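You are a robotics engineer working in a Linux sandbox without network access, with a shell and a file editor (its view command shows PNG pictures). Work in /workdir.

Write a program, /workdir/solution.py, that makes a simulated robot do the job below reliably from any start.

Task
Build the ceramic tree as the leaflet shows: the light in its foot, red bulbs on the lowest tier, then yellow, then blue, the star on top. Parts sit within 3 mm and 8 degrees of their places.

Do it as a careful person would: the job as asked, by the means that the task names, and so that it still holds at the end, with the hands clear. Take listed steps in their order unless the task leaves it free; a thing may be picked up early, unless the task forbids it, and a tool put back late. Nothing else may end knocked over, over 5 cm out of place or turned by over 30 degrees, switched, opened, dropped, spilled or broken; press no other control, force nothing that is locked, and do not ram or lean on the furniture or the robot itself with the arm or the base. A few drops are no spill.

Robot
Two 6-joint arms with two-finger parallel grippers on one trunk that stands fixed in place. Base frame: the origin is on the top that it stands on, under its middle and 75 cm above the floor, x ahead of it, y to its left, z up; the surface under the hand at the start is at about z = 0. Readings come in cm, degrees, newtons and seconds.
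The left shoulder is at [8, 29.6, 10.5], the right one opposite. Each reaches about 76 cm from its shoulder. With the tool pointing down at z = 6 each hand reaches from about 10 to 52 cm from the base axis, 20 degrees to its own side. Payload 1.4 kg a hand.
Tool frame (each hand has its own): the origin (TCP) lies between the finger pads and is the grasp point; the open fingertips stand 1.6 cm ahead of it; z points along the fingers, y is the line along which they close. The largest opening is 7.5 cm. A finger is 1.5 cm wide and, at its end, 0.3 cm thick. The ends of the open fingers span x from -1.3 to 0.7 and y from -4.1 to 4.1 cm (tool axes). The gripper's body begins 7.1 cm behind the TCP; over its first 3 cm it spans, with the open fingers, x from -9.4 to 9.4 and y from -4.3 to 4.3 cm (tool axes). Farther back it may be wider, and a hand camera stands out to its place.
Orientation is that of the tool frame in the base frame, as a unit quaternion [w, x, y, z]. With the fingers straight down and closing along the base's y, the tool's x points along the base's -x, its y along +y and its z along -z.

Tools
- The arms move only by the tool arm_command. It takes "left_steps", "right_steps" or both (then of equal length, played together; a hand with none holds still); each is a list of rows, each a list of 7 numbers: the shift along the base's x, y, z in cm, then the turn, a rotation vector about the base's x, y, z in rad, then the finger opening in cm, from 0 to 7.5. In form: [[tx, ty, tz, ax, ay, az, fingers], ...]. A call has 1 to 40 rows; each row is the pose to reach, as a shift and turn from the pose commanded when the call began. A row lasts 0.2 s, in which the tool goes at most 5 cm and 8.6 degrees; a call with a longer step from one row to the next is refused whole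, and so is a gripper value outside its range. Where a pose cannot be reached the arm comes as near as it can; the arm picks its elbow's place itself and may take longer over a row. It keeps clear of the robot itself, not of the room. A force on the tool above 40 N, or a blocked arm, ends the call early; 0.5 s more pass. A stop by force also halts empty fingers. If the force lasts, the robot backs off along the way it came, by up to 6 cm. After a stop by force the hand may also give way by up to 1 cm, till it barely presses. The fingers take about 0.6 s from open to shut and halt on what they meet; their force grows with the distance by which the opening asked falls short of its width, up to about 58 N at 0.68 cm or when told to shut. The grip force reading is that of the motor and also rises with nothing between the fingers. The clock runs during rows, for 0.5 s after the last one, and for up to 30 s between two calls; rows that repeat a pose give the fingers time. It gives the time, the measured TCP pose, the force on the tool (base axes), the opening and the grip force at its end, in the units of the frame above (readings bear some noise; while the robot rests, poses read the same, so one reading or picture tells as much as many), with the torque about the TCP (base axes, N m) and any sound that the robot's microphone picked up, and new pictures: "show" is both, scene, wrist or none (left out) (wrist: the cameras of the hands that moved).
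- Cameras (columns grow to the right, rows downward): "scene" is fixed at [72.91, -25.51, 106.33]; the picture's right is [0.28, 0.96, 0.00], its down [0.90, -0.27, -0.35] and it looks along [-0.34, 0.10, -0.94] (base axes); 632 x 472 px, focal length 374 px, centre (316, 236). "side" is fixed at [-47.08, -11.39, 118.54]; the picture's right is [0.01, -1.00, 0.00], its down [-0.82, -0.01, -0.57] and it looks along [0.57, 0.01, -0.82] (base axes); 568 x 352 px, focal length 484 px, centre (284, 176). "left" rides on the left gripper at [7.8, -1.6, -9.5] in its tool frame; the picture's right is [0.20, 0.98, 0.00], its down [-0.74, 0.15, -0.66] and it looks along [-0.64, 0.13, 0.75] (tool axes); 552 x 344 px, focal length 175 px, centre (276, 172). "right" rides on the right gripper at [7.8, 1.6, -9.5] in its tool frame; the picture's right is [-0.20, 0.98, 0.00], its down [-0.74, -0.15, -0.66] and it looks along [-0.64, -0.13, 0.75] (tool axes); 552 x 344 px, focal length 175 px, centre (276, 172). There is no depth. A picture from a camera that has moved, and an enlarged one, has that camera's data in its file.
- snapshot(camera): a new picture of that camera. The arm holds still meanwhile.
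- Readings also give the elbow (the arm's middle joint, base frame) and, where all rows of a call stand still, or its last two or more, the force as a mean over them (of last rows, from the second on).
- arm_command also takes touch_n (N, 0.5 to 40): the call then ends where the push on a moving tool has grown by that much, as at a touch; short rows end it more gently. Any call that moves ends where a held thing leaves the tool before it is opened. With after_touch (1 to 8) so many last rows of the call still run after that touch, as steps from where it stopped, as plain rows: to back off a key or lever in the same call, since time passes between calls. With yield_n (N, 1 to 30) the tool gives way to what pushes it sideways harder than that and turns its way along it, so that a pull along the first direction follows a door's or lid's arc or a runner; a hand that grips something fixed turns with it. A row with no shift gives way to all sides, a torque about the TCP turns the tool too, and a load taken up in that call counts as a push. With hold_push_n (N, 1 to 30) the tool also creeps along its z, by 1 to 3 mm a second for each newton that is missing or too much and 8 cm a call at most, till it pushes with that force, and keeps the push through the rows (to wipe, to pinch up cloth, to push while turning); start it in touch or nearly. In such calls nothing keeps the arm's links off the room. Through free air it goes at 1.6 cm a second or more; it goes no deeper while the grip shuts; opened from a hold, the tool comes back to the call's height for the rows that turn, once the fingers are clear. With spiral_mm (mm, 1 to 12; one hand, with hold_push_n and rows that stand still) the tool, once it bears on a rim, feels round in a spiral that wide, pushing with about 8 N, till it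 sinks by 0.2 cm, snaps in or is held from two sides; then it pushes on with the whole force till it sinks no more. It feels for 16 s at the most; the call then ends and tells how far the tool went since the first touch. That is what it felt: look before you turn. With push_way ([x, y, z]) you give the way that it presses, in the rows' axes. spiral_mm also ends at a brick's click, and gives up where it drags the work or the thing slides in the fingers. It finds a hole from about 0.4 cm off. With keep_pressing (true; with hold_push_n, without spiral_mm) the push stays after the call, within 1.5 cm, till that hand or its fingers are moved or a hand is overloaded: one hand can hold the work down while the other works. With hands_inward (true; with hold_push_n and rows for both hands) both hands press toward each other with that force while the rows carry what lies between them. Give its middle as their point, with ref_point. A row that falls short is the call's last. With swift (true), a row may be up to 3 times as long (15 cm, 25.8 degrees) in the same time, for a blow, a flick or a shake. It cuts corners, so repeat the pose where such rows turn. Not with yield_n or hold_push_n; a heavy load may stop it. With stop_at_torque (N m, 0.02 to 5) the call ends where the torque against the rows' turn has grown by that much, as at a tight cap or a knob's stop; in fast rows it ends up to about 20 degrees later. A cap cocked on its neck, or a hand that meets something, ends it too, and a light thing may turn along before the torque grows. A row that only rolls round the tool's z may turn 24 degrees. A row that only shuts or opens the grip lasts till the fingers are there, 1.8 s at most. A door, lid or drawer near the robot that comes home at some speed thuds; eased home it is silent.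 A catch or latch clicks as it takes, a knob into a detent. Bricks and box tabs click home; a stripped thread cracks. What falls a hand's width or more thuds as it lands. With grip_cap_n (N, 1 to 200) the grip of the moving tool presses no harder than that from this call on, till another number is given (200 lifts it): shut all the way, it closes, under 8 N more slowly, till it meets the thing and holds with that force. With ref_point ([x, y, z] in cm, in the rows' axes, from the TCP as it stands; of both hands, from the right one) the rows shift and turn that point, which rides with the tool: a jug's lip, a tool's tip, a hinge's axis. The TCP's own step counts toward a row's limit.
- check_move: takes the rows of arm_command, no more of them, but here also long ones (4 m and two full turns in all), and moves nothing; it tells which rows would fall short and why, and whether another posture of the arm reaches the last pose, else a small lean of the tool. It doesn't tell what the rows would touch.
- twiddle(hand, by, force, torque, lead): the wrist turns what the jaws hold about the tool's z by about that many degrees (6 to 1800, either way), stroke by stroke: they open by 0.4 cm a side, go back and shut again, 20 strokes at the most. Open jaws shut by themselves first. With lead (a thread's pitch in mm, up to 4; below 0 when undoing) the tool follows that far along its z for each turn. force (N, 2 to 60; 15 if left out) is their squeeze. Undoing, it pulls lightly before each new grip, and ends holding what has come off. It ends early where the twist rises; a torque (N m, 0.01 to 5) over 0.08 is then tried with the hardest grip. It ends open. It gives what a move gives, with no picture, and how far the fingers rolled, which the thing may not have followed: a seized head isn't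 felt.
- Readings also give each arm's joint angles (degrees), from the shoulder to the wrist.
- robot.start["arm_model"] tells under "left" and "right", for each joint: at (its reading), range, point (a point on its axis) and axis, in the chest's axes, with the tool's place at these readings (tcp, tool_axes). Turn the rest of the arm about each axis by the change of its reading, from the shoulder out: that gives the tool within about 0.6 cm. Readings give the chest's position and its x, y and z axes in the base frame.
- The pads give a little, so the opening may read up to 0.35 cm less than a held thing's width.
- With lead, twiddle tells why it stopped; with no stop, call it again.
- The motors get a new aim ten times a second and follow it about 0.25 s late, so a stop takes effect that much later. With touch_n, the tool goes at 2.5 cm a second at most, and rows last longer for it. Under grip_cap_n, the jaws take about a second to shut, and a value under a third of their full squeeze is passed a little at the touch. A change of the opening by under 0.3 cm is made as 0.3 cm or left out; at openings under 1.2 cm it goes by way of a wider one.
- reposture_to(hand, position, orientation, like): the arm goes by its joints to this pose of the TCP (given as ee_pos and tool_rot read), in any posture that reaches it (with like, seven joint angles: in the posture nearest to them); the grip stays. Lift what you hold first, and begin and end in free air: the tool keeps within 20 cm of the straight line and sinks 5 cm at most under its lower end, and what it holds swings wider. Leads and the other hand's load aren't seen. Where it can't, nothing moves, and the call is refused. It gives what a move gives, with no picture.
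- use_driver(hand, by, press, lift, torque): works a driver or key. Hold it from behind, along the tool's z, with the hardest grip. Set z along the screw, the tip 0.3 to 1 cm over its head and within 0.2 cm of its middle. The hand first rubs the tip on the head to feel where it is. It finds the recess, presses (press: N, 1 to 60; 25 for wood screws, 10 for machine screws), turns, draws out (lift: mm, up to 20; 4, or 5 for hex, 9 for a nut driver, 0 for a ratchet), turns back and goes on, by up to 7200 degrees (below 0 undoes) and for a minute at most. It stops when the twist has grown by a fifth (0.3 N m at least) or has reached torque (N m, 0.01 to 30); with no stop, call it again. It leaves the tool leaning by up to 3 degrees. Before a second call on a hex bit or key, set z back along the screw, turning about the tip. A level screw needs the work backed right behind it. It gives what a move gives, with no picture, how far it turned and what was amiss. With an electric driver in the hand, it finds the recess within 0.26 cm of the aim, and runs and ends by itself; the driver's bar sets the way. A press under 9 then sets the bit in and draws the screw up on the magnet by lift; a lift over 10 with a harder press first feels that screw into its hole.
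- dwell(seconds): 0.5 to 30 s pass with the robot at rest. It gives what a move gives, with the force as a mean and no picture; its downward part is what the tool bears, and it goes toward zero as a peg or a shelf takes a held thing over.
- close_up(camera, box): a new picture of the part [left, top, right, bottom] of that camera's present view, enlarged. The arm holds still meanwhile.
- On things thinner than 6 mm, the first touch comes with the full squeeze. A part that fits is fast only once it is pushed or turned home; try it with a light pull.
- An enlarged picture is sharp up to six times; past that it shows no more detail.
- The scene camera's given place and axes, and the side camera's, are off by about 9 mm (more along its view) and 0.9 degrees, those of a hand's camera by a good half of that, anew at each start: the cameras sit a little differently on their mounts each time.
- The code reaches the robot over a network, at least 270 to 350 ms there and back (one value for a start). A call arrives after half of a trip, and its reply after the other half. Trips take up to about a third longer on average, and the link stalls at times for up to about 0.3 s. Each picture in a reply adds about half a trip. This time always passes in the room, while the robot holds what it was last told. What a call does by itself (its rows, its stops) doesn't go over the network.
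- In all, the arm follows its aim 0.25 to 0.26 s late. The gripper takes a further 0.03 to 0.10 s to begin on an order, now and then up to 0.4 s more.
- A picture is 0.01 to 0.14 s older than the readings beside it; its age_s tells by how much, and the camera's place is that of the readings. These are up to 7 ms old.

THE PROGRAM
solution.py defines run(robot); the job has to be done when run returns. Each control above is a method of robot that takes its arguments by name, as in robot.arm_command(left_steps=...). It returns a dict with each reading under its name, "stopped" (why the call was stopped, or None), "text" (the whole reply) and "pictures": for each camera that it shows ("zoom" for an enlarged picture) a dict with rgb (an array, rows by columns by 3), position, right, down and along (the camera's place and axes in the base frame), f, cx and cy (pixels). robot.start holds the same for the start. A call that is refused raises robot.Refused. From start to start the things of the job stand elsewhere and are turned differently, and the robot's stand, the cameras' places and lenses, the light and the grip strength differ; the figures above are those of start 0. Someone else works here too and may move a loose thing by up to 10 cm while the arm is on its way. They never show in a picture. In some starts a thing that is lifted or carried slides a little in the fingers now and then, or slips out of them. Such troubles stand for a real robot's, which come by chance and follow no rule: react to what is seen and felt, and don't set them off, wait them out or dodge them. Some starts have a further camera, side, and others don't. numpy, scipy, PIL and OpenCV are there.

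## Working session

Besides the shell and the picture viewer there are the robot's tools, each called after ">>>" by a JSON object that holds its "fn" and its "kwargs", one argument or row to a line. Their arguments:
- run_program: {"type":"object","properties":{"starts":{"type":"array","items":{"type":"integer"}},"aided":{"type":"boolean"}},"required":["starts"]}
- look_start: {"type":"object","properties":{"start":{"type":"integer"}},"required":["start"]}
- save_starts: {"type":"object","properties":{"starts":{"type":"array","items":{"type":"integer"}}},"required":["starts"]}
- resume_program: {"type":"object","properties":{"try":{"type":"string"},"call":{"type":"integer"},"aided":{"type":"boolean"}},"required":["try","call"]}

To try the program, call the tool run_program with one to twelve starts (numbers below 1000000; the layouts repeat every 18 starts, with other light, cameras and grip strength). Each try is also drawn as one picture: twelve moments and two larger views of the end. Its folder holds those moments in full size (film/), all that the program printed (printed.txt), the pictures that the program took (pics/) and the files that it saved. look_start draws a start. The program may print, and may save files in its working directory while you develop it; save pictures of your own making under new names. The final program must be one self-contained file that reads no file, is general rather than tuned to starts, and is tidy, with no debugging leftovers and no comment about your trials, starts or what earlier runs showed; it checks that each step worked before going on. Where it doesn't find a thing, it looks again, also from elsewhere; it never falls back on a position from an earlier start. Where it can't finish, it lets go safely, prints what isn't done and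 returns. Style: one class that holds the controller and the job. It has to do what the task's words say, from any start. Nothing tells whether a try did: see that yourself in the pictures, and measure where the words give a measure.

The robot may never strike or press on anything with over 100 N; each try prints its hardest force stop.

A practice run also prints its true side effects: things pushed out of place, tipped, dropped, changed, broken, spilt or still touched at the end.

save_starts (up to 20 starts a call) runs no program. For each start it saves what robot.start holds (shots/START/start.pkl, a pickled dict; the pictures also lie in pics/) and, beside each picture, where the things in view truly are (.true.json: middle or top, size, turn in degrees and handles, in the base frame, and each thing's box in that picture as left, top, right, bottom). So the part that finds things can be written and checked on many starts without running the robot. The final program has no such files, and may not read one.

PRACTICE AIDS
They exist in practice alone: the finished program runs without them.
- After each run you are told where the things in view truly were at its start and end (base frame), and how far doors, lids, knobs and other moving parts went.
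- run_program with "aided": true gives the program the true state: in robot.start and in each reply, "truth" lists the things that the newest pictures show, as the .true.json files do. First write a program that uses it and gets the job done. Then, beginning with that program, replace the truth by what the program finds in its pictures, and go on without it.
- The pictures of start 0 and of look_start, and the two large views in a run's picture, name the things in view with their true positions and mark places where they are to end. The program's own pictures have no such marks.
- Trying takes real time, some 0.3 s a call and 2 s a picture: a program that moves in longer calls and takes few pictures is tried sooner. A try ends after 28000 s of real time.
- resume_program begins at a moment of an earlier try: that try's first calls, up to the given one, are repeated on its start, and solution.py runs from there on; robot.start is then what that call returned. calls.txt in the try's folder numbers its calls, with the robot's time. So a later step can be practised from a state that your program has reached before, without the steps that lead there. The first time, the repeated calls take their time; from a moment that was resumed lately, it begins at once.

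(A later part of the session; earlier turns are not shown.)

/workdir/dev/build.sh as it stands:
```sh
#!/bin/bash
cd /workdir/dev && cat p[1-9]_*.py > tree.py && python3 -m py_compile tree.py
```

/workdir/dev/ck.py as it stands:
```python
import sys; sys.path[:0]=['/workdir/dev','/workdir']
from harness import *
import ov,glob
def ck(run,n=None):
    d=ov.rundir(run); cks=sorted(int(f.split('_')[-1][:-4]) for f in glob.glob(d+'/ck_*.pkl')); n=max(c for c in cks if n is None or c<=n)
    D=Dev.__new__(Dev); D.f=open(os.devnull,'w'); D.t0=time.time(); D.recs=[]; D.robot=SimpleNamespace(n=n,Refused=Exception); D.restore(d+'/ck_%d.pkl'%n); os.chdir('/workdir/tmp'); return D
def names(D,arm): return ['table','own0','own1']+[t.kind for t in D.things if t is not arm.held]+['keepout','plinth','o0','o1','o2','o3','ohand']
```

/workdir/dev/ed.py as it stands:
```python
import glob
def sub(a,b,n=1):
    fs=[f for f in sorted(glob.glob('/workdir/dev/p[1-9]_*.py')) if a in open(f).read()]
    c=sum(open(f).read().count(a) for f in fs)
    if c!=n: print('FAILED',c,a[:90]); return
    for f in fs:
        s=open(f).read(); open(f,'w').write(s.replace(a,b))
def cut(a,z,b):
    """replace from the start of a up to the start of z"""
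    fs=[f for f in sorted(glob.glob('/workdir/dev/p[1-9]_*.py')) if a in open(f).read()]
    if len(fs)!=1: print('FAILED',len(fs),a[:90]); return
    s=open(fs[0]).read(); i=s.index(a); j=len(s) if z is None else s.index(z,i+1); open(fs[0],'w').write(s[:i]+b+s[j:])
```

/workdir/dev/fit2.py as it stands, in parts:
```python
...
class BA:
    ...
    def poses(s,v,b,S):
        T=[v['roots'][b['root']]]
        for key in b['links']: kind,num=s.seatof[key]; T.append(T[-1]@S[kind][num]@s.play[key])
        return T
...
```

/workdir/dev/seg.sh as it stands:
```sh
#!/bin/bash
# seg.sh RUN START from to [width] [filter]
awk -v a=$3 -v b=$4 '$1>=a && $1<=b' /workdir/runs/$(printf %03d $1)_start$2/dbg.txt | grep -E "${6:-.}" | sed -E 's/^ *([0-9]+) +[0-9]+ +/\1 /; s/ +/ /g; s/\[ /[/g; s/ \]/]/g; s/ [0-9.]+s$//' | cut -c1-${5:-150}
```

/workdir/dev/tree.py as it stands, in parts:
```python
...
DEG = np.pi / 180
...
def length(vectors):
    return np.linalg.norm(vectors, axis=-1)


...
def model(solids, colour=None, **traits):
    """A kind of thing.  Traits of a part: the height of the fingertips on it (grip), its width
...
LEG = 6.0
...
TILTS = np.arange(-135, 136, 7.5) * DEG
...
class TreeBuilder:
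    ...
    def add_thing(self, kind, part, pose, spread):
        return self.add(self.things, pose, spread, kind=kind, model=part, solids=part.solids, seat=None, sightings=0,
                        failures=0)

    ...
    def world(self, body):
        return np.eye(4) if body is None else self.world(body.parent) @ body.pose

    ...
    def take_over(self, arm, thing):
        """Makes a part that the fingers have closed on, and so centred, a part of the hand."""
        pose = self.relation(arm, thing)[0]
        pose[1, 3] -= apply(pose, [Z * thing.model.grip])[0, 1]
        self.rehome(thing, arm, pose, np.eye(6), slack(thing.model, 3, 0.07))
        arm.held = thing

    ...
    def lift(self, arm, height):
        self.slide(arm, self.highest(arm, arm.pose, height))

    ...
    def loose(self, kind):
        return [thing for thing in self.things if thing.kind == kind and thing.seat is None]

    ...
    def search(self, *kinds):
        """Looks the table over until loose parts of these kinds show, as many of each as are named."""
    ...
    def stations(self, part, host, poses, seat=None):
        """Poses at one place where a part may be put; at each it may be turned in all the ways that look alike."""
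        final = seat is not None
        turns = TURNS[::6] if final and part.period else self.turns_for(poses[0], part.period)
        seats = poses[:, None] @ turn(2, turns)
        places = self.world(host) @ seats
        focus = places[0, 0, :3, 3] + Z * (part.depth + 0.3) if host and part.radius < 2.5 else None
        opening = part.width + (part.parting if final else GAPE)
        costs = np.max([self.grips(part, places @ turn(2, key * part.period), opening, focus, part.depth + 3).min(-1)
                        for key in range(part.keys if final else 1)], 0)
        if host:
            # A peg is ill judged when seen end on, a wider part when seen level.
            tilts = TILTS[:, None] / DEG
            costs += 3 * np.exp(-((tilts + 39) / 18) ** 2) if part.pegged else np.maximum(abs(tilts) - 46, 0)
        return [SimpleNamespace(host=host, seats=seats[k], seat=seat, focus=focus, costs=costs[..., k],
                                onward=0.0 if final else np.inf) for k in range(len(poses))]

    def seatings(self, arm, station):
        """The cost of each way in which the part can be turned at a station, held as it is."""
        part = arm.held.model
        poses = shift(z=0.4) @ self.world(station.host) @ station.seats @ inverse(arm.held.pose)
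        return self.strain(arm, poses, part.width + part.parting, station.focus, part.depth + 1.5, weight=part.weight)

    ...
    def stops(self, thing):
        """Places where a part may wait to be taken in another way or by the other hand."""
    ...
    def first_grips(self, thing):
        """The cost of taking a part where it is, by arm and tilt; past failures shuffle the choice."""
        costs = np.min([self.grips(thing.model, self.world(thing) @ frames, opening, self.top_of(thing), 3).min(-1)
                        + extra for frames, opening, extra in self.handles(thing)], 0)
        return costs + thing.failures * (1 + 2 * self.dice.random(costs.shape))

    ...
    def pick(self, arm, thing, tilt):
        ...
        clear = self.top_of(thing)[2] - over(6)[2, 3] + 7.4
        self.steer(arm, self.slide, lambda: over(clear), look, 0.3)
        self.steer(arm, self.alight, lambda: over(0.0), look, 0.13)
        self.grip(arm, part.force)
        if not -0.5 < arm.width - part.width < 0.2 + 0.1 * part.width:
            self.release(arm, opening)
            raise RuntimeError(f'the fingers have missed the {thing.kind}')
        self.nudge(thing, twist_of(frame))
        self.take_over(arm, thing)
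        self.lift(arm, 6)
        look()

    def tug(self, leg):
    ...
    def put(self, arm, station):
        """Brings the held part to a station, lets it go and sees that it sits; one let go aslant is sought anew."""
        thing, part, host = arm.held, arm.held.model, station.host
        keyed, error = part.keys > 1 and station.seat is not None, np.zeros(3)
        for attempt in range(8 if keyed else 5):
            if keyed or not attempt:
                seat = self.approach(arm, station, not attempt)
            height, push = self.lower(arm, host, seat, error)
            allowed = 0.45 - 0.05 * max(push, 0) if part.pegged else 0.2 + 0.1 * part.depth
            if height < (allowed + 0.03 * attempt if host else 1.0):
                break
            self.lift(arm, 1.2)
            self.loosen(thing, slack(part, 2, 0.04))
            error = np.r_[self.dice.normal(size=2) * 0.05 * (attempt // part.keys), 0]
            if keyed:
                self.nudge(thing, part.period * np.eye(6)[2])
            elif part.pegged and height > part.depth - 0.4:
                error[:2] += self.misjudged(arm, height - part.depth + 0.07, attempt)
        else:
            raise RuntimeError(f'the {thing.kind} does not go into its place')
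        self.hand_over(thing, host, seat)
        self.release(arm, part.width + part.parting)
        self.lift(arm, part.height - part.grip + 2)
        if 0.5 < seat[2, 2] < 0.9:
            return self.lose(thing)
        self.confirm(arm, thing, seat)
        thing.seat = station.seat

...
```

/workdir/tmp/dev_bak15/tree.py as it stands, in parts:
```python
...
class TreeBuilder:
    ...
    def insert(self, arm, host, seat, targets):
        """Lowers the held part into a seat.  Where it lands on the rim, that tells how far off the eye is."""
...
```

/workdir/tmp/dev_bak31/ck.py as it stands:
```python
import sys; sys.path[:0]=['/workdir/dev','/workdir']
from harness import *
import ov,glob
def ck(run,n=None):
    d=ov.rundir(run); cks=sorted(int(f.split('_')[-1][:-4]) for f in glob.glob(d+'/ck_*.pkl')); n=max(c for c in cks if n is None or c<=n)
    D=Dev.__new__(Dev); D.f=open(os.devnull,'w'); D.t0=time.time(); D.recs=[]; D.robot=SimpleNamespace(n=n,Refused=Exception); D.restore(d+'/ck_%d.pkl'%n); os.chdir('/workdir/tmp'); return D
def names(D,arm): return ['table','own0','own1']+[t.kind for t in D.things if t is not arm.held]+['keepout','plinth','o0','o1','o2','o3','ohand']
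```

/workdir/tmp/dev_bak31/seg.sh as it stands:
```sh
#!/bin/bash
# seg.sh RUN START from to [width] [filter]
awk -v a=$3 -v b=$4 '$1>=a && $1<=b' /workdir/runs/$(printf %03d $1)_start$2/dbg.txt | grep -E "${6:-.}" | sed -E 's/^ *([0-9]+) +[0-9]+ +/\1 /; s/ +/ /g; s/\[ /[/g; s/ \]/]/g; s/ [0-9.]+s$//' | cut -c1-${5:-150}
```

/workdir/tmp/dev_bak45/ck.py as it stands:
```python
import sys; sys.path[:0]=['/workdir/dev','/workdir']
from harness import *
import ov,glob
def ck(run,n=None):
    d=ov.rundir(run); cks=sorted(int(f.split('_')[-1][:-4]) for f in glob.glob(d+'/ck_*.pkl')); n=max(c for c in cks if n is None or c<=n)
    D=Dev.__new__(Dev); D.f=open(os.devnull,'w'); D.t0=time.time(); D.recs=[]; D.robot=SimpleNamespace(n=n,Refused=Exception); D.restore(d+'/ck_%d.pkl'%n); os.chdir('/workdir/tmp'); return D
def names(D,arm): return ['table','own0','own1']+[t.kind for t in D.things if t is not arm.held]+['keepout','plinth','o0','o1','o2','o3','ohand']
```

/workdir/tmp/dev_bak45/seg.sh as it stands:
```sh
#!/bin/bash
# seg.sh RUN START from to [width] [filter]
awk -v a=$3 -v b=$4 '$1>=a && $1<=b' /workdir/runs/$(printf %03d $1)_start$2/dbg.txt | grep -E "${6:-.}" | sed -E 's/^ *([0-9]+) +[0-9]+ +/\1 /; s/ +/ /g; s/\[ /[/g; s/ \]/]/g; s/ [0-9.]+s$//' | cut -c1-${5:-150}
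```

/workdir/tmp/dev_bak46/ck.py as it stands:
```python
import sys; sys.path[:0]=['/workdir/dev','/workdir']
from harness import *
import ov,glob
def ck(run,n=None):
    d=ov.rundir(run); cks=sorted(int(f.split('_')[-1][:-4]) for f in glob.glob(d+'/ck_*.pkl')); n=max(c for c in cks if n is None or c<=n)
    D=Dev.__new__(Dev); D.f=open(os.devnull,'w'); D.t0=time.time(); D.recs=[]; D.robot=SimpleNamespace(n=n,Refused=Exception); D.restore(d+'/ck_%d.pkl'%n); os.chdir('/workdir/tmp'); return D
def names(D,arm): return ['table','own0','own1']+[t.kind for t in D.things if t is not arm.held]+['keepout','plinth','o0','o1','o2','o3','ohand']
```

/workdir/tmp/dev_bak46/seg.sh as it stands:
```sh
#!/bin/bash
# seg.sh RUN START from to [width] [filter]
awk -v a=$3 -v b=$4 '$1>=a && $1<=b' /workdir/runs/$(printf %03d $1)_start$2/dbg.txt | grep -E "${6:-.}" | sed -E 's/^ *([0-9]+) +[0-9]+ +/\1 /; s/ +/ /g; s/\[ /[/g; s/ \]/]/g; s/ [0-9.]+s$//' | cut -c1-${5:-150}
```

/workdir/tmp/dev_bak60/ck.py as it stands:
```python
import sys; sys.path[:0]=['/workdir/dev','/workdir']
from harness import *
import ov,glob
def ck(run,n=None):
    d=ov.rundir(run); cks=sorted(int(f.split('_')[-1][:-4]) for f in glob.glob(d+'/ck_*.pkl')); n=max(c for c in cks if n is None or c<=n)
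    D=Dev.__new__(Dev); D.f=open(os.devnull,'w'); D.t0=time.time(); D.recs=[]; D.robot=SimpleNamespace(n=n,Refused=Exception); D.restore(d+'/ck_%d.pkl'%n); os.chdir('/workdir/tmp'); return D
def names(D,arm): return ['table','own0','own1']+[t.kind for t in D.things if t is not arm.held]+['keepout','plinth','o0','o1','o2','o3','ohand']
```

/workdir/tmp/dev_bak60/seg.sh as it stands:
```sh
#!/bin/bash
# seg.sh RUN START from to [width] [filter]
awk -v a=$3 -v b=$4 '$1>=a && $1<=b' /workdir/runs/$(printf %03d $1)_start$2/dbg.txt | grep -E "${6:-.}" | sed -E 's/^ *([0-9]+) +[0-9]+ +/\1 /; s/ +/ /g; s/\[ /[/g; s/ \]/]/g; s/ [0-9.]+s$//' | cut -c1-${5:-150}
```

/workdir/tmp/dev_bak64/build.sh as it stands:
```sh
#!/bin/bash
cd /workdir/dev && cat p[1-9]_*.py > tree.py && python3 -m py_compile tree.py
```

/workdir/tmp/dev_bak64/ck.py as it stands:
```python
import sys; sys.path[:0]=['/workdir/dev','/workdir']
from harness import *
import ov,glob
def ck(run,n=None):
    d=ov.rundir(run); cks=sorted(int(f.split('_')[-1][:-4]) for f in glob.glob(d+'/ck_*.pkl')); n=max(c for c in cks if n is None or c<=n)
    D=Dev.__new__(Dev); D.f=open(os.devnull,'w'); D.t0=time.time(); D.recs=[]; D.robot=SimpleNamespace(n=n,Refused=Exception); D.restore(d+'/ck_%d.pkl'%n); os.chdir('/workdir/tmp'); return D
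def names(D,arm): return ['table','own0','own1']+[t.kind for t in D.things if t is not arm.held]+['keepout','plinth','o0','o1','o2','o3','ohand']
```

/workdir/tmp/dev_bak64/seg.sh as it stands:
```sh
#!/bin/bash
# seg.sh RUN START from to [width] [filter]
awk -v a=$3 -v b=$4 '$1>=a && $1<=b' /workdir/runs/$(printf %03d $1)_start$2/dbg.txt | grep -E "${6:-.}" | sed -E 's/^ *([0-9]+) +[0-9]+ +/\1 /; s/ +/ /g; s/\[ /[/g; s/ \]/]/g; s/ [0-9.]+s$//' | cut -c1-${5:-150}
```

View /workdir/tmp/m.png

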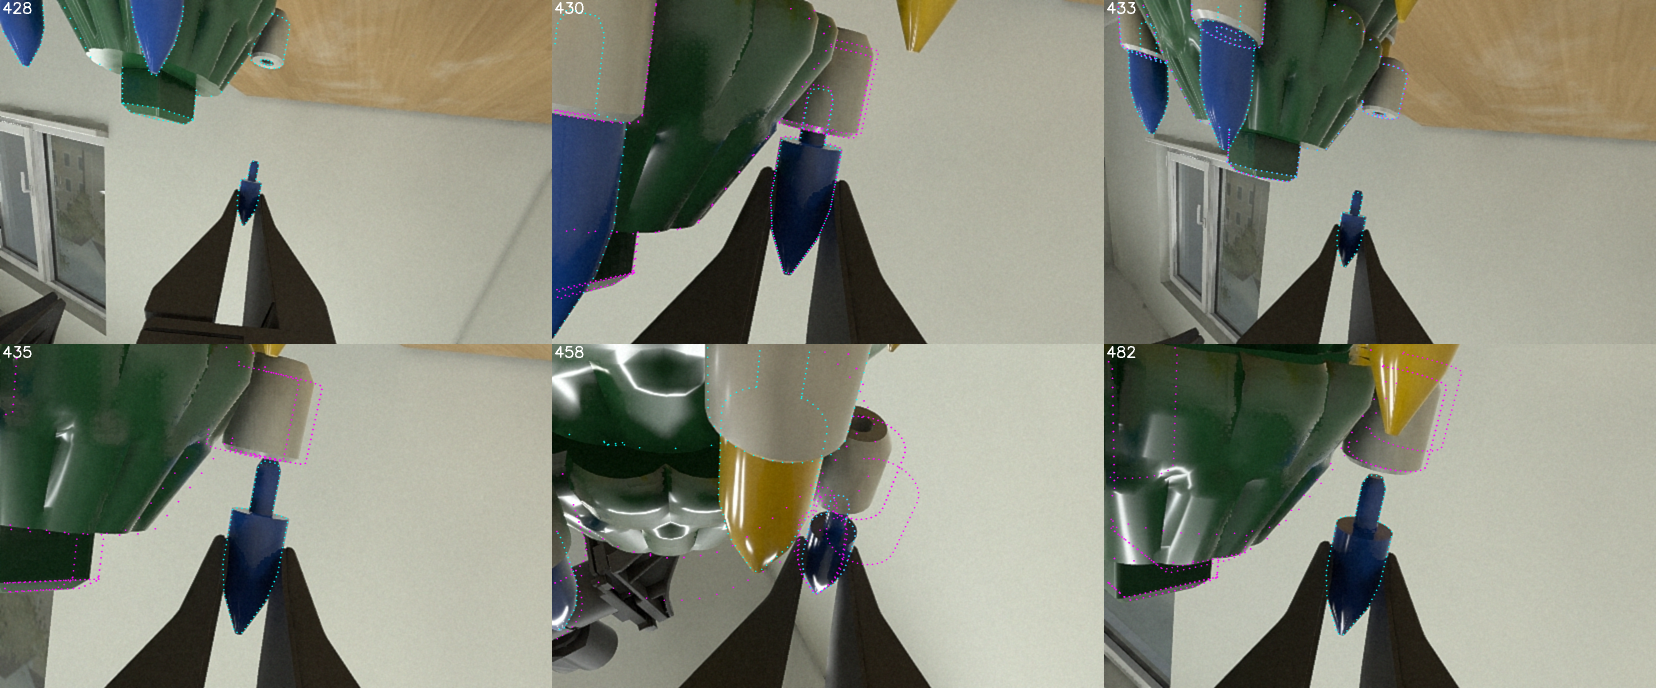

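```bash
cd /workdir; export OMP_NUM_THREADS=1; cat > tmp/tilts.py <<'E'
import re,glob,collections,sys
st=collections.defaultdict(lambda:[0,0,[]])
for f in sorted(glob.glob('runs/0[3-9][0-9]_start*/dbg.txt')):
    if int(f[5:8])<33: continue
    cur=None
    for l in open(f):
        m=re.search(r'PLAN (\w+ bulb|star) \[.*?\] (\w+) tilt (-?\d+) cost (\S+) -> (\w+)',l)
        if ' PLAN ' in l: cur=None
        if m and m[3]!='99' and m[5]!='table': cur=(int(m[3]),m[5]=='board'); st[cur][0]+=1
        if 'MISHAP' in l and cur: st[cur][1]+=1; st[cur][2].append(f[5:8]+':'+f[14:-8]); cur=None
for k in sorted(st,key=lambda k:(k[1],k[0])): print(k,st[k][0],st[k][1],' '.join(sorted(set(st[k][2])))[:100])
E
python3 tmp/tilts.py; cat > tmp/t4.py <<'E'
import sys; sys.path.insert(0,'/workdir/dev')
from ck import *
D=ck('64:153',413); t=D.loose('blue bulb')[0]; host=D.one('small tier')
fg=D.first_grips(t); print('first'); 
def show(c): 
    for a in (0,1): print('   ','LR'[a],' '.join('%d:%.0f'%(x/DEG,v) for x,v in zip(TILTS,c[a]) if np.isfinite(v)))
show(fg)
g=D.stations(t.model,host,host.model.seats['blue bulb'][[3]],3)[0]; print('goal'); show(g.costs)
for s in D.stops(t): print(getattr(s.host,'kind',None),(D.world(s.host)@s.seats[0])[:3,3]); show(s.costs) if s.host else None
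E
python3 tmp/t4.py
```

```text
(-82, False) 1 0 
(-75, False) 1 1 045:99
(-68, False) 7 2 045:99
(-60, False) 3 1 062:149
(-52, False) 1 1 045:99
(-45, False) 1 1 045:99
(-38, False) 1 1 033:85
(-30, False) 5 1 033:85
(-22, False) 6 1 033:85
(-15, False) 5 1 045:107
(-7, False) 5 0 
(0, False) 10 0 
(7, False) 62 2 033:86 033:89
(15, False) 162 1 033:89
(22, False) 239 6 060:141 064:148
(30, False) 93 7 046:111 046:113 055:127 064:167
(38, False) 63 1 060:141
(45, False) 51 6 033:79 033:85 033:86 045:104 060:149
(52, False) 15 5 033:85 045:103 064:157
(60, False) 3 3 033:90
(68, False) 10 5 033:85 046:111 064:153
(75, False) 1 1 064:153
(82, False) 5 2 064:153
(90, False) 3 2 033:90 064:153
(98, False) 3 3 064:153
(105, False) 1 1 064:153
(-7, True) 6 6 055:127
(0, True) 1 0 
(7, True) 1 1 055:127
(22, True) 1 0 
first
    L -112:7 -105:3 -97:3 -90:3 -82:3 -75:3 -67:3 -59:3 -52:3 -45:4 -37:4 59:3 67:3 75:3 82:3 90:3 97:3 105:3 112:4 119:5 127:16 135:24
    R 90:7 97:3 105:3 112:3 119:4 127:13 135:24
goal
    L 67:8 75:8 82:9 90:9 97:9 105:9
    R 14:6 22:4 29:3 37:3 45:5 52:6 59:10
board [23.3  -4.81  0.71]
    L -45:7 -37:6 -29:5 -22:4 -14:3 -7:2 0:2 7:2 14:2 22:2 29:2 37:2 45:3 52:3 59:4
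    R -37:6 -29:4 -22:3 -14:2 -7:2 0:2 7:2 14:2 22:2 29:2 37:2 45:2 52:3
board [ 23.28 -10.04   0.72]
    L -37:6 -29:5 -22:3 -14:3 -7:2 0:2 7:2 14:2 22:2 29:2 37:2 45:2 52:3 59:3
    R -45:7 -37:6 -29:5 -22:4 -14:2 -7:2 0:2 7:2 14:2 22:2 29:2 37:2 45:3 52:3
board [28.53 -4.83  0.7 ]
    L -45:6 -37:5 -29:5 -22:3 -14:3 -7:2 0:2 7:2 14:2 22:2 29:2 37:2 45:2 52:2 59:4
    R -37:7 -29:5 -22:3 -14:2 -7:2 0:2 7:2 14:2 22:2 29:2 37:2 45:2 52:3
board [ 28.51 -10.06   0.72]
    L -45:6 -37:6 -29:5 -22:4 -14:3 -7:3 0:3 7:3 14:2 22:2 29:2 37:2 45:2 52:2 59:3
    R -22:4 -14:3 -7:2 0:2 7:2 14:2 22:2 29:2 37:2 45:2 52:3
board [ 28.49 -15.3    0.74]
    L -37:6 -29:5 -22:4 -14:4 -7:6 22:2 29:2 37:2 45:2 52:2 59:3
    R -37:6 -29:5 -22:3 -14:2 -7:2 0:2 7:2 14:2 22:2 29:2 37:2 45:3 52:3
board [ 33.74 -10.09   0.71]
    L -37:6 -29:5 -22:4 -14:3 -7:3 14:2 22:2 29:2 37:2 45:2 52:2 59:3
    R -37:6 -29:5 -22:3 -14:2 -7:2 0:2 7:2 14:2 22:2 29:2 37:2 45:2 52:3
None [26.2  8.   0.6]
None [26.26  7.53  0.6 ]
None [26.44  7.1   0.6 ]
None [26.73  6.73  0.6 ]
None [27.1   6.44  0.6 ]
None [27.53  6.26  0.6 ]
None [28.   6.2  0.6]
None [28.47  6.26  0.6 ]
None [28.9   6.44  0.6 ]
None [29.27  6.73  0.6 ]
None [29.56  7.1   0.6 ]
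None [29.74  7.53  0.6 ]
None [29.8  8.   0.6]
None [29.74  8.47  0.6 ]
None [29.56  8.9   0.6 ]
None [29.27  9.27  0.6 ]
None [28.9   9.56  0.6 ]
None [28.47  9.74  0.6 ]
None [28.   9.8  0.6]
None [27.53  9.74  0.6 ]
None [27.1   9.56  0.6 ]
None [26.73  9.27  0.6 ]
None [26.44  8.9   0.6 ]
None [26.26  8.47  0.6 ]
None [30.2  4.   0.6]
None [30.26  3.53  0.6 ]
None [30.44  3.1   0.6 ]
None [30.73  2.73  0.6 ]
None [31.1   2.44  0.6 ]
None [31.53  2.26  0.6 ]
None [32.   2.2  0.6]
None [32.47  2.26  0.6 ]
None [32.9   2.44  0.6 ]
None [33.27  2.73  0.6 ]
None [33.56  3.1   0.6 ]
None [33.74  3.53  0.6 ]
None [33.8  4.   0.6]
None [33.74  4.47  0.6 ]
None [33.56  4.9   0.6 ]
None [33.27  5.27  0.6 ]
None [32.9   5.56  0.6 ]
None [32.47  5.74  0.6 ]
None [32.   5.8  0.6]
None [31.53  5.74  0.6 ]
None [31.1   5.56  0.6 ]
None [30.73  5.27  0.6 ]
None [30.44  4.9   0.6 ]
None [30.26  4.47  0.6 ]
None [ 38.2 -40.    0.6]
None [ 38.26 -40.47   0.6 ]
None [ 38.44 -40.9    0.6 ]
None [ 38.73 -41.27   0.6 ]
None [ 39.1  -41.56   0.6 ]
None [ 39.53 -41.74   0.6 ]
None [ 40.  -41.8   0.6]
None [ 40.47 -41.74   0.6 ]
None [ 40.9  -41.56   0.6 ]
None [ 41.27 -41.27   0.6 ]
None [ 41.56 -40.9    0.6 ]
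None [ 41.74 -40.47   0.6 ]
None [ 41.8 -40.    0.6]
None [ 41.74 -39.53   0.6 ]
None [ 41.56 -39.1    0.6 ]
None [ 41.27 -38.73   0.6 ]
None [ 40.9  -38.44   0.6 ]
None [ 40.47 -38.26   0.6 ]
None [ 40.  -38.2   0.6]
None [ 39.53 -38.26   0.6 ]
None [ 39.1  -38.44   0.6 ]
None [ 38.73 -38.73   0.6 ]
None [ 38.44 -39.1    0.6 ]
None [ 38.26 -39.53   0.6 ]
None [ 42.2 -40.    0.6]
None [ 42.26 -40.47   0.6 ]
None [ 42.44 -40.9    0.6 ]
None [ 42.73 -41.27   0.6 ]
None [ 43.1  -41.56   0.6 ]
None [ 43.53 -41.74   0.6 ]
None [ 44.  -41.8   0.6]
None [ 44.47 -41.74   0.6 ]
None [ 44.9  -41.56   0.6 ]
None [ 45.27 -41.27   0.6 ]
None [ 45.56 -40.9    0.6 ]
None [ 45.74 -40.47   0.6 ]
None [ 45.8 -40.    0.6]
None [ 45.74 -39.53   0.6 ]
None [ 45.56 -39.1    0.6 ]
None [ 45.27 -38.73   0.6 ]
None [ 44.9  -38.44   0.6 ]
None [ 44.47 -38.26   0.6 ]
None [ 44.  -38.2   0.6]
None [ 43.53 -38.26   0.6 ]
None [ 43.1  -38.44   0.6 ]
None [ 42.73 -38.73   0.6 ]
None [ 42.44 -39.1    0.6 ]
None [ 42.26 -39.53   0.6 ]
```

```bash
cd /workdir/dev; python3 - <<'E'
from ed import *
sub("""            # A peg is ill judged when seen end on, a wider part when seen level.
            tilts = TILTS[:, None] / DEG
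            costs += 3 * np.exp(-((tilts + 39) / 18) ** 2) if part.pegged else np.maximum(abs(tilts) - 46, 0)
""","""            costs += self.unsightliness(part, host, poses[0])[..., None]
""")
sub("""    def seatings(self, arm, station):""",'''    def unsightliness(self, part, host, seat):
        """By arm and tilt, how ill a part can be steered into a seat by sight.

        A peg is ill judged when seen end on, any part when seen level; a way that was tried before counts as bad too.
        """
        tilts = TILTS / DEG
        costs = np.tile(np.maximum(abs(tilts) - 46, 0), (2, 1))
        if part.pegged:
            costs[:] = 3 * np.exp(-((tilts + 39) / 18) ** 2) + 0.35 * np.maximum(tilts - 42, 0)
        for arm, tilt, place in host.tries:
            if length(place - seat[:3, 3]) < 0.2:
                costs[self.arms.index(arm)] += LEG * np.exp(-((tilts - tilt / DEG) / 25) ** 2)
        return costs

    def seatings(self, arm, station):''')
sub("""solids=part.solids, seat=None, sightings=0,
                        failures=0)""","""solids=part.solids, seat=None, sightings=0,
                        failures=0, tries=[])""")
sub("""        self.take_over(arm, thing)
        self.lift(arm, 6)
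""","""        self.take_over(arm, thing)
        thing.tilt = tilt
        self.lift(arm, 6)
""")
sub("""        keyed, error = part.keys > 1 and station.seat is not None, np.zeros(3)
""","""        keyed, error = part.keys > 1 and station.seat is not None, np.zeros(3)
        if host:
            host.tries.append((arm, thing.tilt, station.seats[0, :3, 3]))
""")
E
sed -i 's/s.__dict__.setdefault(.missed.,None)/s.__dict__.setdefault("missed",None); [(t.__dict__.setdefault("tries",[]),t.__dict__.setdefault("tilt",0.0)) for t in s.things]/' harness.py; bash build.sh; cd ..; bash dev/seg.sh 64 157 340 385 210 | cut -c1-230 | head -60
```

```text
340 alight [0.12 -0. 0.45] miss [0.06 -0.02 0.25] F [1. -0. 0.] w 1.06
341 pic left f489 medium:0.82/1 yellow:1.00/0
342 alight [-0.15 0.03 -0.25] miss [-0.07 0. -0.26] F [1. -1. -0.] w 1.06
343 pic left f521 medium:0.84/1 yellow:1.00/0
343 REL aligned [-0.05 -0.03 1.26] tilt [0.32 0.03] yaw -0.1 sd [0.07 0.03 0.05] host [31.22 -2.91 8.42] ht 0.2
344 slide [0. -0. -1.46] miss [0.06 -0.07 0.12] F [2. -2. 2.] w 1.06
344 REL down [0.02 -0.12 -0.08] tilt [-0.15 -0.04] yaw -0.1 sd [0.1 0.07 0.11] host [31.22 -2.91 8.42] ht 0.2
345 release -> 1.76 [0.05 0.04 -0.02]
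346 slide [0. -0. 4.08] miss [0.14 0.17 0.1] F [-1. 1. -1.] w 1.76
347 pic left f694 yellow:1.00/1 medium:0.71/3
347 REL released [0.03 -0.06 -0.11] tilt [0.05 0.24] yaw -0.0 sd [0.11 0.05 0.12] host [31.22 -2.91 8.42] ht 0.2
347 PLAN small tier [25.2 45.4 -0.] left tilt 38 cost 4.3 -> medium tier 0 [31.2 -2.9 12.4]
348 route left [24.6 45.6 11.3] [51. -11. 119. 63. 35. 74.] miss [-0.26 0.02 -0.11]
349 SWAY 0.34 deg 0.07 cm
349 pic left f174 small:0.90/1 large:0.68/1 foot:0.84/0 medium:0.64/0 star:0.83/0 blue:0.86/0 blue:1.00/0 !board:0.59/3
350 slide [0.33 0.08 -4.48] miss [-0.2 0.1 -0.22] F [0. 1. 0.] w 3.67
351 pic left f405 small:0.82/2 blue:1.00/0 blue:1.00/0
352 alight [0.17 -0.07 -1.02] miss [0.26 0. 0.27] F [-0. -0. 2.] w 3.67
353 pic left f389 small:0.82/2 blue:1.00/0 blue:1.00/0 blue:1.00/0
354 alight [-0.27 -0.08 -0.24] miss [0.17 -0.06 -0.15] F [0. 0. 0.] w 3.67
355 pic left f392 small:0.82/1 blue:1.00/0 blue:1.00/0
356 alight [-0.19 0.05 0.14] miss [-0.05 -0.17 0.07] F [0. 0. -1.] w 3.67
357 pic left f398 small:0.82/1 blue:1.00/0 blue:1.00/0
358 alight [-0. 0.18 -0.08] miss [-0.04 0. 0.1] F [-0. 1. 1.] w 3.67
359 pic left f402 small:0.85/1 blue:1.00/0 blue:1.00/0
360 grip -> 2.02 31.6
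361 TEXT stopped in row 6 (left hand): the held thing left the tool; the commanded pose is now the measured one
361 MISHAP advance RuntimeError the left arm was stopped: stopped in row 6 (left hand): the held thing left the tool; the commanded pose is now the measured one
362 release -> 3.0 [-0.03 0.03 -0.02]
362 SEARCH small tier
363 pic left f174 large:0.67/0 foot:0.85/1 medium:0.65/1 star:0.95/0 blue:0.73/0 blue:1.00/0 !board:0.48/2
364 route left [23.6 46.9 41.2] [40. -25. 75. 65. -0. -0.] miss [0.02 -0.13 0.25]
365 pic scene f956 large:0.76/0 foot:0.95/0 medium:0.78/1 yellow:0.73/0 red:0.71/0 blue:1.00/0 yellow:0.67/0 yellow:0.83/0 red:0.73/1 yellow:1.00/0 board:1.00/0 !tip:0.39/0
366 pic scene f956 large:0.77/0 foot:0.89/0 medium:0.78/1 yellow:1.00/0 red:0.71/0 blue:1.00/0 yellow:0.92/0 red:0.73/1 red:1.00/0 board:1.00/0
367 pic scene f956 large:0.73/0 foot:0.87/0 medium:0.79/1 red:1.00/0 blue:1.00/0 yellow:0.92/0 red:0.73/1 yellow:1.00/0 board:1.00/0
368 pic scene f956 large:0.92/1 foot:1.00/0 medium:0.97/0 yellow:0.92/0 blue:1.00/0 red:0.73/1 board:1.00/0 !tip:0.41/0
369 pic scene f956 large:0.75/0 foot:0.95/0 medium:0.78/1 yellow:1.00/0 red:0.91/0 blue:1.00/0 yellow:1.00/0 red:0.73/1 board:1.00/0
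370 pic scene f956 large:0.78/0 foot:0.83/0 medium:0.78/1 blue:1.00/0 yellow:0.71/0 red:0.67/1 yellow:1.00/0 board:1.00/0 !tip:0.38/0
371 pic side f1333 large:0.64/0 medium:0.75/0
372 pic side f1329 large:0.77/1 foot:1.00/0 medium:0.75/0 star:0.88/0 red:0.79/2 blue:0.86/0 blue:1.00/0 blue:0.86/0 board:0.90/1
373 pic side f1329 large:0.71/0 foot:1.00/0 medium:0.67/0 tip:0.73/0 red:0.73/1 board:0.83/0
374 pic side f1329 blue:0.86/0 small:0.90/0 0.2s +small[25.3 45.4 0.]
374 PLAN small tier [25.3 45.4 0.] left tilt 38 cost 4.3 -> medium tier 0 [31.2 -2.9 12.4]
375 route left [25. 45.2 11.2] [27. -25. 132. 42. -21. -28.] miss [-0.11 0.08 -0.29]
376 pic left f174 !small:0.05/0 !small:0.20/2 !small:0.05/0
377 pic left f380 !small:0.09/0 !small:0.07/2 !small:0.09/0 small:0.76/1 0.2s +small[27.6 53.9 0.]
378 pic left f174 small:0.78/0
378 MISHAP advance RuntimeError the small tier is not where it was
378 PLAN small tier [27.6 53.9 0.] left tilt 38 cost 4.0 -> medium tier 0 [31.2 -2.9 12.4]
379 route left [27.4 53.6 11.7] [40. -10. 121. 35. -15. -18.] miss [-0.05 0.04 0.19]
380 pic left f174 small:0.89/1
381 slide [-0.04 0.04 -4.88] miss [-0.06 0.02 0.02] F [-0. -1. 1.] w 3.7
382 pic left f393 small:0.70/0
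383 alight [0.03 -0.07 -1.27] miss [0.06 0.04 0.09] F [-1. 0. 1.] w 3.7
384 pic left f397 small:0.71/1
385 grip -> 2.02 32.4
```

```bash
cd /workdir; bash dev/seg.sh 64 157 505 575 150 "PLAN|REL|MISHAP|SEARCH|grip|release|\+blue|slide" | head -50; echo; bash dev/seg.sh 64 148 385 445 150 "PLAN|REL|MISHAP|SEARCH|grip|release" | head -40
```

```text
507 REL aligned [-0.27 -0.02 1.62] tilt [-0.03 -0.04] yaw 0.2 sd [0.12 0.03 0.03] host [31.23 -2.85 12.44] ht 0.2
508 slide [0. -0. -1.82] miss [0.07 0.05 1.25] F [0. -2. 3.] w 1.06
508 REL down [-0.1 -0.03 1.1] tilt [-1.65 1.51] yaw 0.2 sd [0.14 0.08 0.12] host [31.23 -2.85 12.44] ht 0.2
509 slide [0. -0. 1.2] miss [-0.06 -0.04 0.09] F [0. 0. -0.] w 1.06
515 REL aligned [0.13 0.1 1.58] tilt [-0.22 -0.09] yaw 0.5 sd [0.11 0.03 0.03] host [31.22 -2.85 12.45] ht 0.2
516 slide [0. -0. -1.78] miss [0.09 0.07 1.28] F [-0. -2. 4.] w 1.06
516 REL down [0.31 0.09 1.11] tilt [-1.45 1.83] yaw 0.6 sd [0.13 0.08 0.12] host [31.22 -2.85 12.45] ht 0.2
517 slide [0. 0. 1.2] miss [-0.1 0.06 -0.4] F [-1. 2. -1.] w 1.06
527 REL aligned [-0.37 -0.17 1.63] tilt [0.08 0.3] yaw 0.0 sd [0.1 0.03 0.02] host [31.22 -2.85 12.45] ht 0.2
528 slide [0. -0. -1.83] miss [0. 0. 0.23] F [1. -2. 1.] w 1.06
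528 REL down [-0.36 -0.17 0.03] tilt [-0.06 0.52] yaw -0.0 sd [0.12 0.08 0.11] host [31.22 -2.85 12.45] ht 0.2
529 release -> 1.76 [0.15 -0.26 -0.3]
530 slide [-0. -0. 3.74] miss [-0.38 0.16 -1.42] F [-1. 1. -1.] w 1.76
537 MISHAP advance RuntimeError the blue bulb has not stayed in its place
537 SEARCH blue bulb
540 pic scene f954 large:0.82/0 foot:0.92/0 medium:0.78/0 small:0.83/1 yellow:1.00/0 blue:0.69/0 red:0.73/0 blue:0.75/1 board:1.00/0 !light:0.08/0 blu
540 PLAN blue bulb [35.2 -14.6 0.6] right tilt -60 cost 12.7 -> small tier 0 [34.4 -6. 13.2]
545 slide [0.11 -0.1 -4.76] miss [0.17 -0.06 0.21] F [-0. 0. 2.] w 3.67
551 grip -> 1.09 25.2
552 slide [0. -0. 6.] miss [0.04 -0.09 0.04] F [0. -0. -2.] w 1.06
560 REL aligned [-0.11 0.06 1.39] tilt [1.93 0.13] yaw -0.1 sd [0.26 0.25 0.31] host [31.18 -2.83 12.45] ht 0.2
561 slide [0. 0. -1.59] miss [-0.12 0.06 0.93] F [1. -1. 3.] w 1.06
561 REL down [-0.24 0.19 0.76] tilt [3.33 0.22] yaw -0.5 sd [0.27 0.25 0.32] host [31.18 -2.83 12.45] ht 0.2
562 slide [0. 0. 1.2] miss [0.02 -0.07 -0.32] F [1. -1. -1.] w 1.06
568 REL aligned [-0.3 0.22 1.72] tilt [4.25 4.1] yaw -0.2 sd [0.1 0.13 0.39] host [31.18 -2.83 12.45] ht 0.2
569 slide [0. -0. -1.92] miss [-0.03 0.07 0.26] F [-1. -0. 1.] w 1.06
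569 REL down [-0.35 0.31 0.07] tilt [4.62 4.17] yaw -0.3 sd [0.11 0.14 0.4] host [31.18 -2.83 12.45] ht 0.2
570 release -> 1.76 [0.05 -0.06 0.]
571 slide [0. 0. 4.08] miss [-0.08 -0.09 -0.12] F [-1. 0. -1.] w 1.76
572 REL released [0.01 -0.06 0.05] tilt [-0.95 -0.17] yaw -0.0 sd [0.07 0.07 0.26] host [31.18 -2.83 12.45] ht 0.2
572 PLAN tip [13.3 10.1 0.] right tilt 38 cost 3.7 -> small tier 0 [31.2 -2.8 16.1]

385 REL released [-0.03 0.05 0.1] tilt [-0.5 0.17] yaw 0.0 sd [0.1 0.04 0.13] host [37.85 -22.91 12.46] ht 0.2
385 PLAN blue bulb [27.7 7.8 0.] right tilt 22 cost 4.2 -> small tier 0 [37.6 -18.4 13.1]
392 grip -> 1.08 24.9
400 REL aligned [0. -0.07 1.48] tilt [0.18 -0.16] yaw -0.0 sd [0.08 0.03 0.06] host [37.85 -22.91 12.46] ht 0.3
401 REL down [-0.03 -0.01 0.98] tilt [-1.04 0.85] yaw -0.1 sd [0.1 0.07 0.11] host [37.85 -22.91 12.46] ht 0.3
404 REL aligned [-0.02 0.05 1.66] tilt [-0.54 -0.29] yaw -0.1 sd [0.09 0.03 0.07] host [37.85 -22.91 12.46] ht 0.2
405 REL down [-0.09 0.12 0.98] tilt [-1.73 0.62] yaw -0.1 sd [0.11 0.07 0.11] host [37.85 -22.91 12.46] ht 0.2
412 REL aligned [-0.01 0.1 1.49] tilt [-0.02 0.2] yaw -0.1 sd [0.08 0.02 0.07] host [37.86 -22.92 12.46] ht 0.2
413 REL down [0.06 0.21 0.93] tilt [-1.46 1.36] yaw -0.1 sd [0.1 0.07 0.11] host [37.86 -22.92 12.46] ht 0.2
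416 REL aligned [0.01 0.16 1.47] tilt [0.21 -0.21] yaw -0.3 sd [0.09 0.03 0.07] host [37.86 -22.92 12.46] ht 0.2
417 REL down [0.08 0.23 0.92] tilt [-1.15 1.01] yaw -0.3 sd [0.11 0.07 0.11] host [37.86 -22.92 12.46] ht 0.2
420 REL aligned [0.14 0.01 1.48] tilt [-0.32 0.17] yaw -0.1 sd [0.09 0.03 0.08] host [37.86 -22.92 12.46] ht 0.2
421 REL down [0.15 0.11 0.91] tilt [-1.42 1.08] yaw 0.1 sd [0.11 0.07 0.11] host [37.86 -22.92 12.46] ht 0.2
422 MISHAP advance RuntimeError the blue bulb does not go into its place
423 PLAN blue bulb [37.8 -18.4 19.4] right tilt 99 cost 2.2 -> small tier 2 [38. -27.4 13.2]
429 REL aligned [0. -0.02 1.42] tilt [0.41 0.08] yaw -0.1 sd [0.09 0.02 0.07] host [37.85 -22.92 12.46] ht 0.2
430 REL down [0.05 -0.09 0.92] tilt [-1.11 0.95] yaw -0.1 sd [0.11 0.06 0.11] host [37.85 -22.92 12.46] ht 0.2
435 REL aligned [0.11 0.02 1.57] tilt [0.09 -0.17] yaw 0.0 sd [0.08 0.02 0.07] host [37.85 -22.92 12.46] ht 0.2
436 REL down [0.15 0.01 -0.12] tilt [-0.19 -0.17] yaw -0.1 sd [0.11 0.07 0.11] host [37.85 -22.92 12.46] ht 0.2
437 release -> 1.77 [0.04 -0.01 -0.01]
439 REL released [-0.02 -0.01 0.01] tilt [-0.76 0.58] yaw 0.0 sd [0.1 0.04 0.14] host [37.85 -22.92 12.46] ht 0.2
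439 PLAN blue bulb [12.1 1.7 -0.] right tilt 22 cost 4.5 -> small tier 0 [37.7 -18.4 13.1]
```

```bash
cd /workdir; bash dev/seg.sh 64 167 100 480 130 "PLAN|MISHAP|SEARCH" | head -50; echo; bash dev/seg.sh 64 146 196 212 170 | head -40
```

```text
106 PLAN tug large tier [79.08 -16.27 0.] 0.0 [-0.91 -8.14 -0.] cost -10.7
120 SEARCH large tier
126 PLAN tug large tier [80.06 -18.09 -0.] 2.4 [-10.88 -1.81 -0.] cost -5.3
141 SEARCH large tier
147 PLAN large tier [71.4 -17.1 -0.] right tilt 60 cost 26.7 -> table None [68. -20. 0.]
147 PLAN tug large tier [71.41 -17.06 -0.] 2.4 [-4.9 -1. -0.] cost -5.7
159 SEARCH large tier
165 PLAN large tier [68.2 -16.9 -0.] right tilt 60 cost 28.5 -> foot 0 [32. -23.9 4.]
192 MISHAP advance RuntimeError the right hand does not see its work
192 PLAN large tier [27.5 -47.6 34.4] right tilt 99 cost 4.5 -> foot 0 [32. -23.9 4.]
212 MISHAP advance RuntimeError the right hand has lost sight of its work
213 PLAN large tier [32. -23.8 9.7] right tilt 99 cost 14.8 -> table None [68. -20. 0.]
220 PLAN large tier [68.2 -20. -0.] right tilt 45 cost 11.4 -> foot 0 [31.9 -23.8 4.]
247 PLAN red bulb [29.4 -9.2 -0.] right tilt 7 cost 2.8 -> large tier 0 [36.8 -18.7 4.7]
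268 PLAN red bulb [20.6 -8.1 -0.] right tilt 7 cost 3.0 -> large tier 3 [36.9 -28.9 4.7]
293 PLAN red bulb [32. -14.1 -0.] right tilt 7 cost 3.4 -> large tier 2 [26.8 -29. 4.7]
316 PLAN red bulb [42. 9.5 0.] left tilt 30 cost 4.8 -> large tier 1 [26.7 -18.8 4.7]
323 MISHAP advance RuntimeError the left hand has lost sight of its work
324 PLAN red bulb [42. 9.5 -0.] right tilt 30 cost 6.1 -> large tier 1 [26.7 -18.8 4.7]
373 MISHAP advance RuntimeError the red bulb does not go into its place
374 PLAN red bulb [27.2 -19.3 10.8] right tilt 99 cost 10.7 -> board None [32.7 -0.8 0.7]
384 PLAN red bulb [32.8 -0.8 0.7] right tilt 7 cost 5.8 -> large tier 1 [26.7 -18.8 4.7]
407 PLAN tug medium tier [79.82 10.77 0.01] 0.0 [-2.94 -4.72 -0.] cost -10.1
420 SEARCH medium tier
424 PLAN tug medium tier [80.02 9.14 -0.] 2.4 [-10.22 2.87 -0.] cost 6.4
443 SEARCH medium tier
447 PLAN tug medium tier [80.75 8.69 -0.] 2.4 [-9.22 2.62 -0.] cost 6.8
460 SEARCH medium tier
464 PLAN medium tier [73.2 11.3 -0.] left tilt 60 cost 18.8 -> table None [20. -12. 0.]
464 PLAN tug medium tier [73.19 11.27 -0.] 2.4 [-7.7 2.14 -0.] cost -6.7

196 alight [0.06 0.1 0.01] miss [0.07 -0.02 -0.04] F [1. -0. 1.] w 1.05
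197 pic right f527 large:0.91/2 red:0.92/0
197 REL aligned [0.08 0.04 1.45] tilt [0.02 -0.17] yaw 0.1 sd [0.06 0.03 0.08] host [35.97 -44. 3.97] ht 0.2
198 slide [0. 0. -1.65] miss [-0.02 -0.06 0.23] F [1. -1. 3.] w 1.05
198 REL down [0.05 -0.03 0.03] tilt [-0.19 -0.01] yaw 0.1 sd [0.09 0.07 0.1] host [35.97 -44. 3.97] ht 0.2
199 release -> 1.75 [-0.03 0.04 0.02]
200 slide [0. 0. 4.08] miss [0.07 0.11 -0.04] F [-1. 0. -0.] w 1.75
201 pic right f699 red:1.00/1 large:0.69/1
201 REL released [0.06 0.03 0.01] tilt [-0.27 -0.26] yaw -0.0 sd [0.09 0.05 0.18] host [35.97 -44. 3.97] ht 0.2
201 PLAN medium tier [56. -29.4 -0.] right tilt 22 cost 3.2 -> large tier 0 [36. -44. 8.4]
202 route right [56. -29.1 12.5] [2. 47. 42. 71. 7. 16.] miss [0.2 0.23 0.62]
203 pic right f174 medium:0.91/0
204 slide [-0.2 -0.24 -5.3] miss [-0.28 -0.15 -0.93] F [3. 1. 0.] w 4.38
205 pic right f334 !medium:0.06/1 !medium:0.09/4 !medium:0.06/1
205 MISHAP advance RuntimeError the right hand has lost sight of its work
206 slide [0. 0. 4.] miss [0.09 -0.13 0.49] F [-4. -0. -1.] w 4.38
206 PLAN medium tier [56. -29.4 -0.] right tilt 22 cost 4.3 -> large tier 0 [36. -44. 8.4]
207 route right [55.8 -29.3 11.7] [2. 47. 43. 70. 6. 17.] miss [0.01 0.03 -0.15]
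208 pic right f174 !medium:0.03/0 !medium:0.02/0 !medium:0.03/0
209 pic right f364 !medium:0.03/1 !medium:0.06/1 !medium:0.03/1
210 pic right f174
210 MISHAP advance RuntimeError the medium tier is not where it was
210 SEARCH medium tier
211 pic right f174
212 route right [24.7 -46.7 41.] [-40. -25. 75. 65. 1. -0.] miss [-0.03 -0.01 -0.]
```

```bash
cd /workdir; bash dev/seg.sh 64 167 180 213 150 | head -50; echo; bash dev/seg.sh 64 167 317 374 150 "REL|MISH|pic.*!red|grip" | head -30
```

```text
180 SWAY 0.70 deg 0.34 cm
182 pic right f278 large:0.74/0
184 route right [31.2 -13.9 15.5] [52. -28. 133. 28. 42. 33.] miss [-0.21 -0.04 -0.41]
185 pic right f174 large:0.64/0 !foot:0.60/0 !foot:0.55/0 !medium:0.62/1 light:0.73/0
186 pic right f174 large:0.64/0 !foot:0.60/0 !foot:0.59/1 !medium:0.46/1 light:0.73/0
187 pic right f174 large:0.63/0 !foot:0.60/0 !medium:0.46/1 light:0.73/0
188 route right [26.5 -46.8 40.5] [-39. -25. 75. 64. 0. 0.] miss [0.5 -0.06 0.12]
191 route left [28.6 -17.6 13.8] [-65. 23. 85. 23. -4. -4.] miss [-0.11 0.23 0.32]
192 square 0.4 -> 1.9 sd 1.3
192 pic left f290 foot:0.89/0 light:0.80/1 yellow:1.00/1 red:1.00/0 blue:1.00/0
192 MISHAP advance RuntimeError the right hand does not see its work
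192 PLAN large tier [27.5 -47.6 34.4] right tilt 99 cost 4.5 -> foot 0 [32. -23.9 4.]
193 route left [31. 33.9 41.] [9. -26. 76. 63. -1. -1.] miss [0.04 -0.46 0.43]
194 route right [31.3 -13.8 15.8] [52. -28. 133. 28. 41. 32.] miss [-0.16 0.15 -0.1]
195 pic right f174 large:0.64/0 !foot:0.62/0 !foot:0.59/0 medium:0.73/1 light:0.75/0
196 pic right f174 large:0.63/0 foot:0.64/0 medium:0.73/0 light:0.78/0
197 route right [31.6 -23.9 16.4] [26. -46. 141. 27. 21. 13.] miss [0.11 0.02 0.51]
198 SWAY 0.37 deg 0.11 cm
200 pic right f174 large:0.62/0 !medium:0.50/2 !light:0.56/1 yellow:0.93/2
201 alight [-0.04 -0.1 -4.04] miss [-0.09 -0.11 -0.15] F [0. -0. -2.] w 3.58
202 pic right f277 !large:0.58/0 !large:0.57/0 !large:0.58/0 large:0.58/0 foot:0.66/1 !medium:0.60/2 yellow:1.00/0 yellow:0.92/0
203 alight [0.08 0.19 0.14] miss [-0.17 -0.06 -0.02] F [1. -1. -2.] w 3.58
204 pic right f277 !large:0.58/0 !large:0.58/0 !large:0.58/0 large:0.58/0 foot:0.69/0 !medium:0.55/1 yellow:1.00/0
205 alight [0.18 0.06 0.01] miss [0.06 -0. 0.03] F [-1. 0. -2.] w 3.58
206 pic right f277 !large:0.58/0 !large:0.58/0 !large:0.58/0 large:0.58/0 foot:0.73/0 !medium:0.57/2 yellow:1.00/0 yellow:0.90/0
206 REL aligned [0.05 0. 2.09] tilt [-0.01 0.07] yaw -0.0 sd [0.06 0.03 0.04] host [32.03 -23.84 -0.] ht 0.1
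207 slide [-0. -0. -2.29] miss [0.71 0.1 1.3] F [-2. -1. 3.] w 3.58
207 REL down [1.06 0.14 1.13] tilt [-2.75 -0.28] yaw -0.7 sd [0.09 0.08 0.12] host [32.03 -23.84 -0.] ht 0.1
208 slide [0. 0. 1.2] miss [0.07 0.2 -0.17] F [1. -0. -5.] w 3.58
209 alight [-0.83 -0.3 -0.08] miss [0.09 0.16 0.28] F [0. 0. -1.] w 3.58
210 pic right f277 !large:0.46/12 !large:0.51/2 !large:0.51/0 large:0.46/12 foot:0.90/1 !medium:0.58/2 yellow:1.00/0
211 alight [-0.17 -0.08 -0.36] miss [-0.08 -0.1 -0.11] F [0. 1. -2.] w 3.58
212 pic right f261 !large:0.37/3 !large:0.42/0 !large:0.32/1 !large:0.37/3 foot:0.88/1 medium:0.65/1 yellow:0.96/1
212 MISHAP advance RuntimeError the right hand has lost sight of its work
213 slide [-0. -0. 4.] miss [0.09 0.09 -0.26] F [0. -1. -5.] w 3.58
213 PLAN large tier [32. -23.8 9.7] right tilt 99 cost 14.8 -> table None [68. -20. 0.]

323 MISHAP advance RuntimeError the left hand has lost sight of its work
339 grip -> 1.09 23.6
347 REL aligned [0.08 0.04 1.61] tilt [-0.29 -0.27] yaw 0.1 sd [0.07 0.02 0.04] host [31.83 -23.83 4.] ht 0.1
348 REL down [0.13 0.15 0.79] tilt [-0.46 -0.75] yaw 0.3 sd [0.08 0.08 0.07] host [31.83 -23.83 4.] ht 0.1
355 REL aligned [0.18 -0.16 1.55] tilt [-0.05 -0.11] yaw -0.3 sd [0.07 0.02 0.04] host [31.83 -23.83 4.01] ht 0.1
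356 REL down [0.17 -0.11 0.74] tilt [-0.35 -0.64] yaw -0.1 sd [0.08 0.08 0.07] host [31.83 -23.83 4.01] ht 0.1
361 REL aligned [0.22 -0.19 1.54] tilt [0.02 -0.] yaw 0.0 sd [0.07 0.02 0.04] host [31.83 -23.83 4.01] ht 0.1
362 REL down [0.34 -0.12 0.81] tilt [-0.34 -0.49] yaw 0.0 sd [0.08 0.08 0.07] host [31.83 -23.83 4.01] ht 0.1
365 REL aligned [0.19 -0.1 1.38] tilt [0.01 -0.38] yaw 0.0 sd [0.08 0.03 0.05] host [31.83 -23.83 4.01] ht 0.1
366 REL down [0.15 -0.05 0.74] tilt [-0.02 -0.7] yaw -0.0 sd [0.09 0.07 0.07] host [31.83 -23.83 4.01] ht 0.1
371 REL aligned [0.35 -0.23 1.68] tilt [0.15 -0.15] yaw 0.3 sd [0.08 0.02 0.05] host [31.83 -23.83 4.01] ht 0.1
372 REL down [0.36 -0.19 0.76] tilt [-0.04 -0.78] yaw 0.4 sd [0.09 0.08 0.08] host [31.83 -23.83 4.01] ht 0.1
373 MISHAP advance RuntimeError the red bulb does not go into its place
```

```bash
cd /workdir; grep -E "^ *(19[0-2]|21[0-2]|323|34[0-3]) .*pic" runs/064_start167/dbg.txt | cut -c1-30 | tr '\n' ';'
```

```text
 192   452   pic left f290 foo; 210   509   pic right f277 !l; 212   515   pic right f261 !l; 323   771   pic left f699 tip; 341   805   pic right f699 re; 343   812   pic right f299 la;
```

```bash
cd /workdir; python3 dev/ov.py 64:167 3 552 185 206 212 323 347 371
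```

```text
(no output)
```

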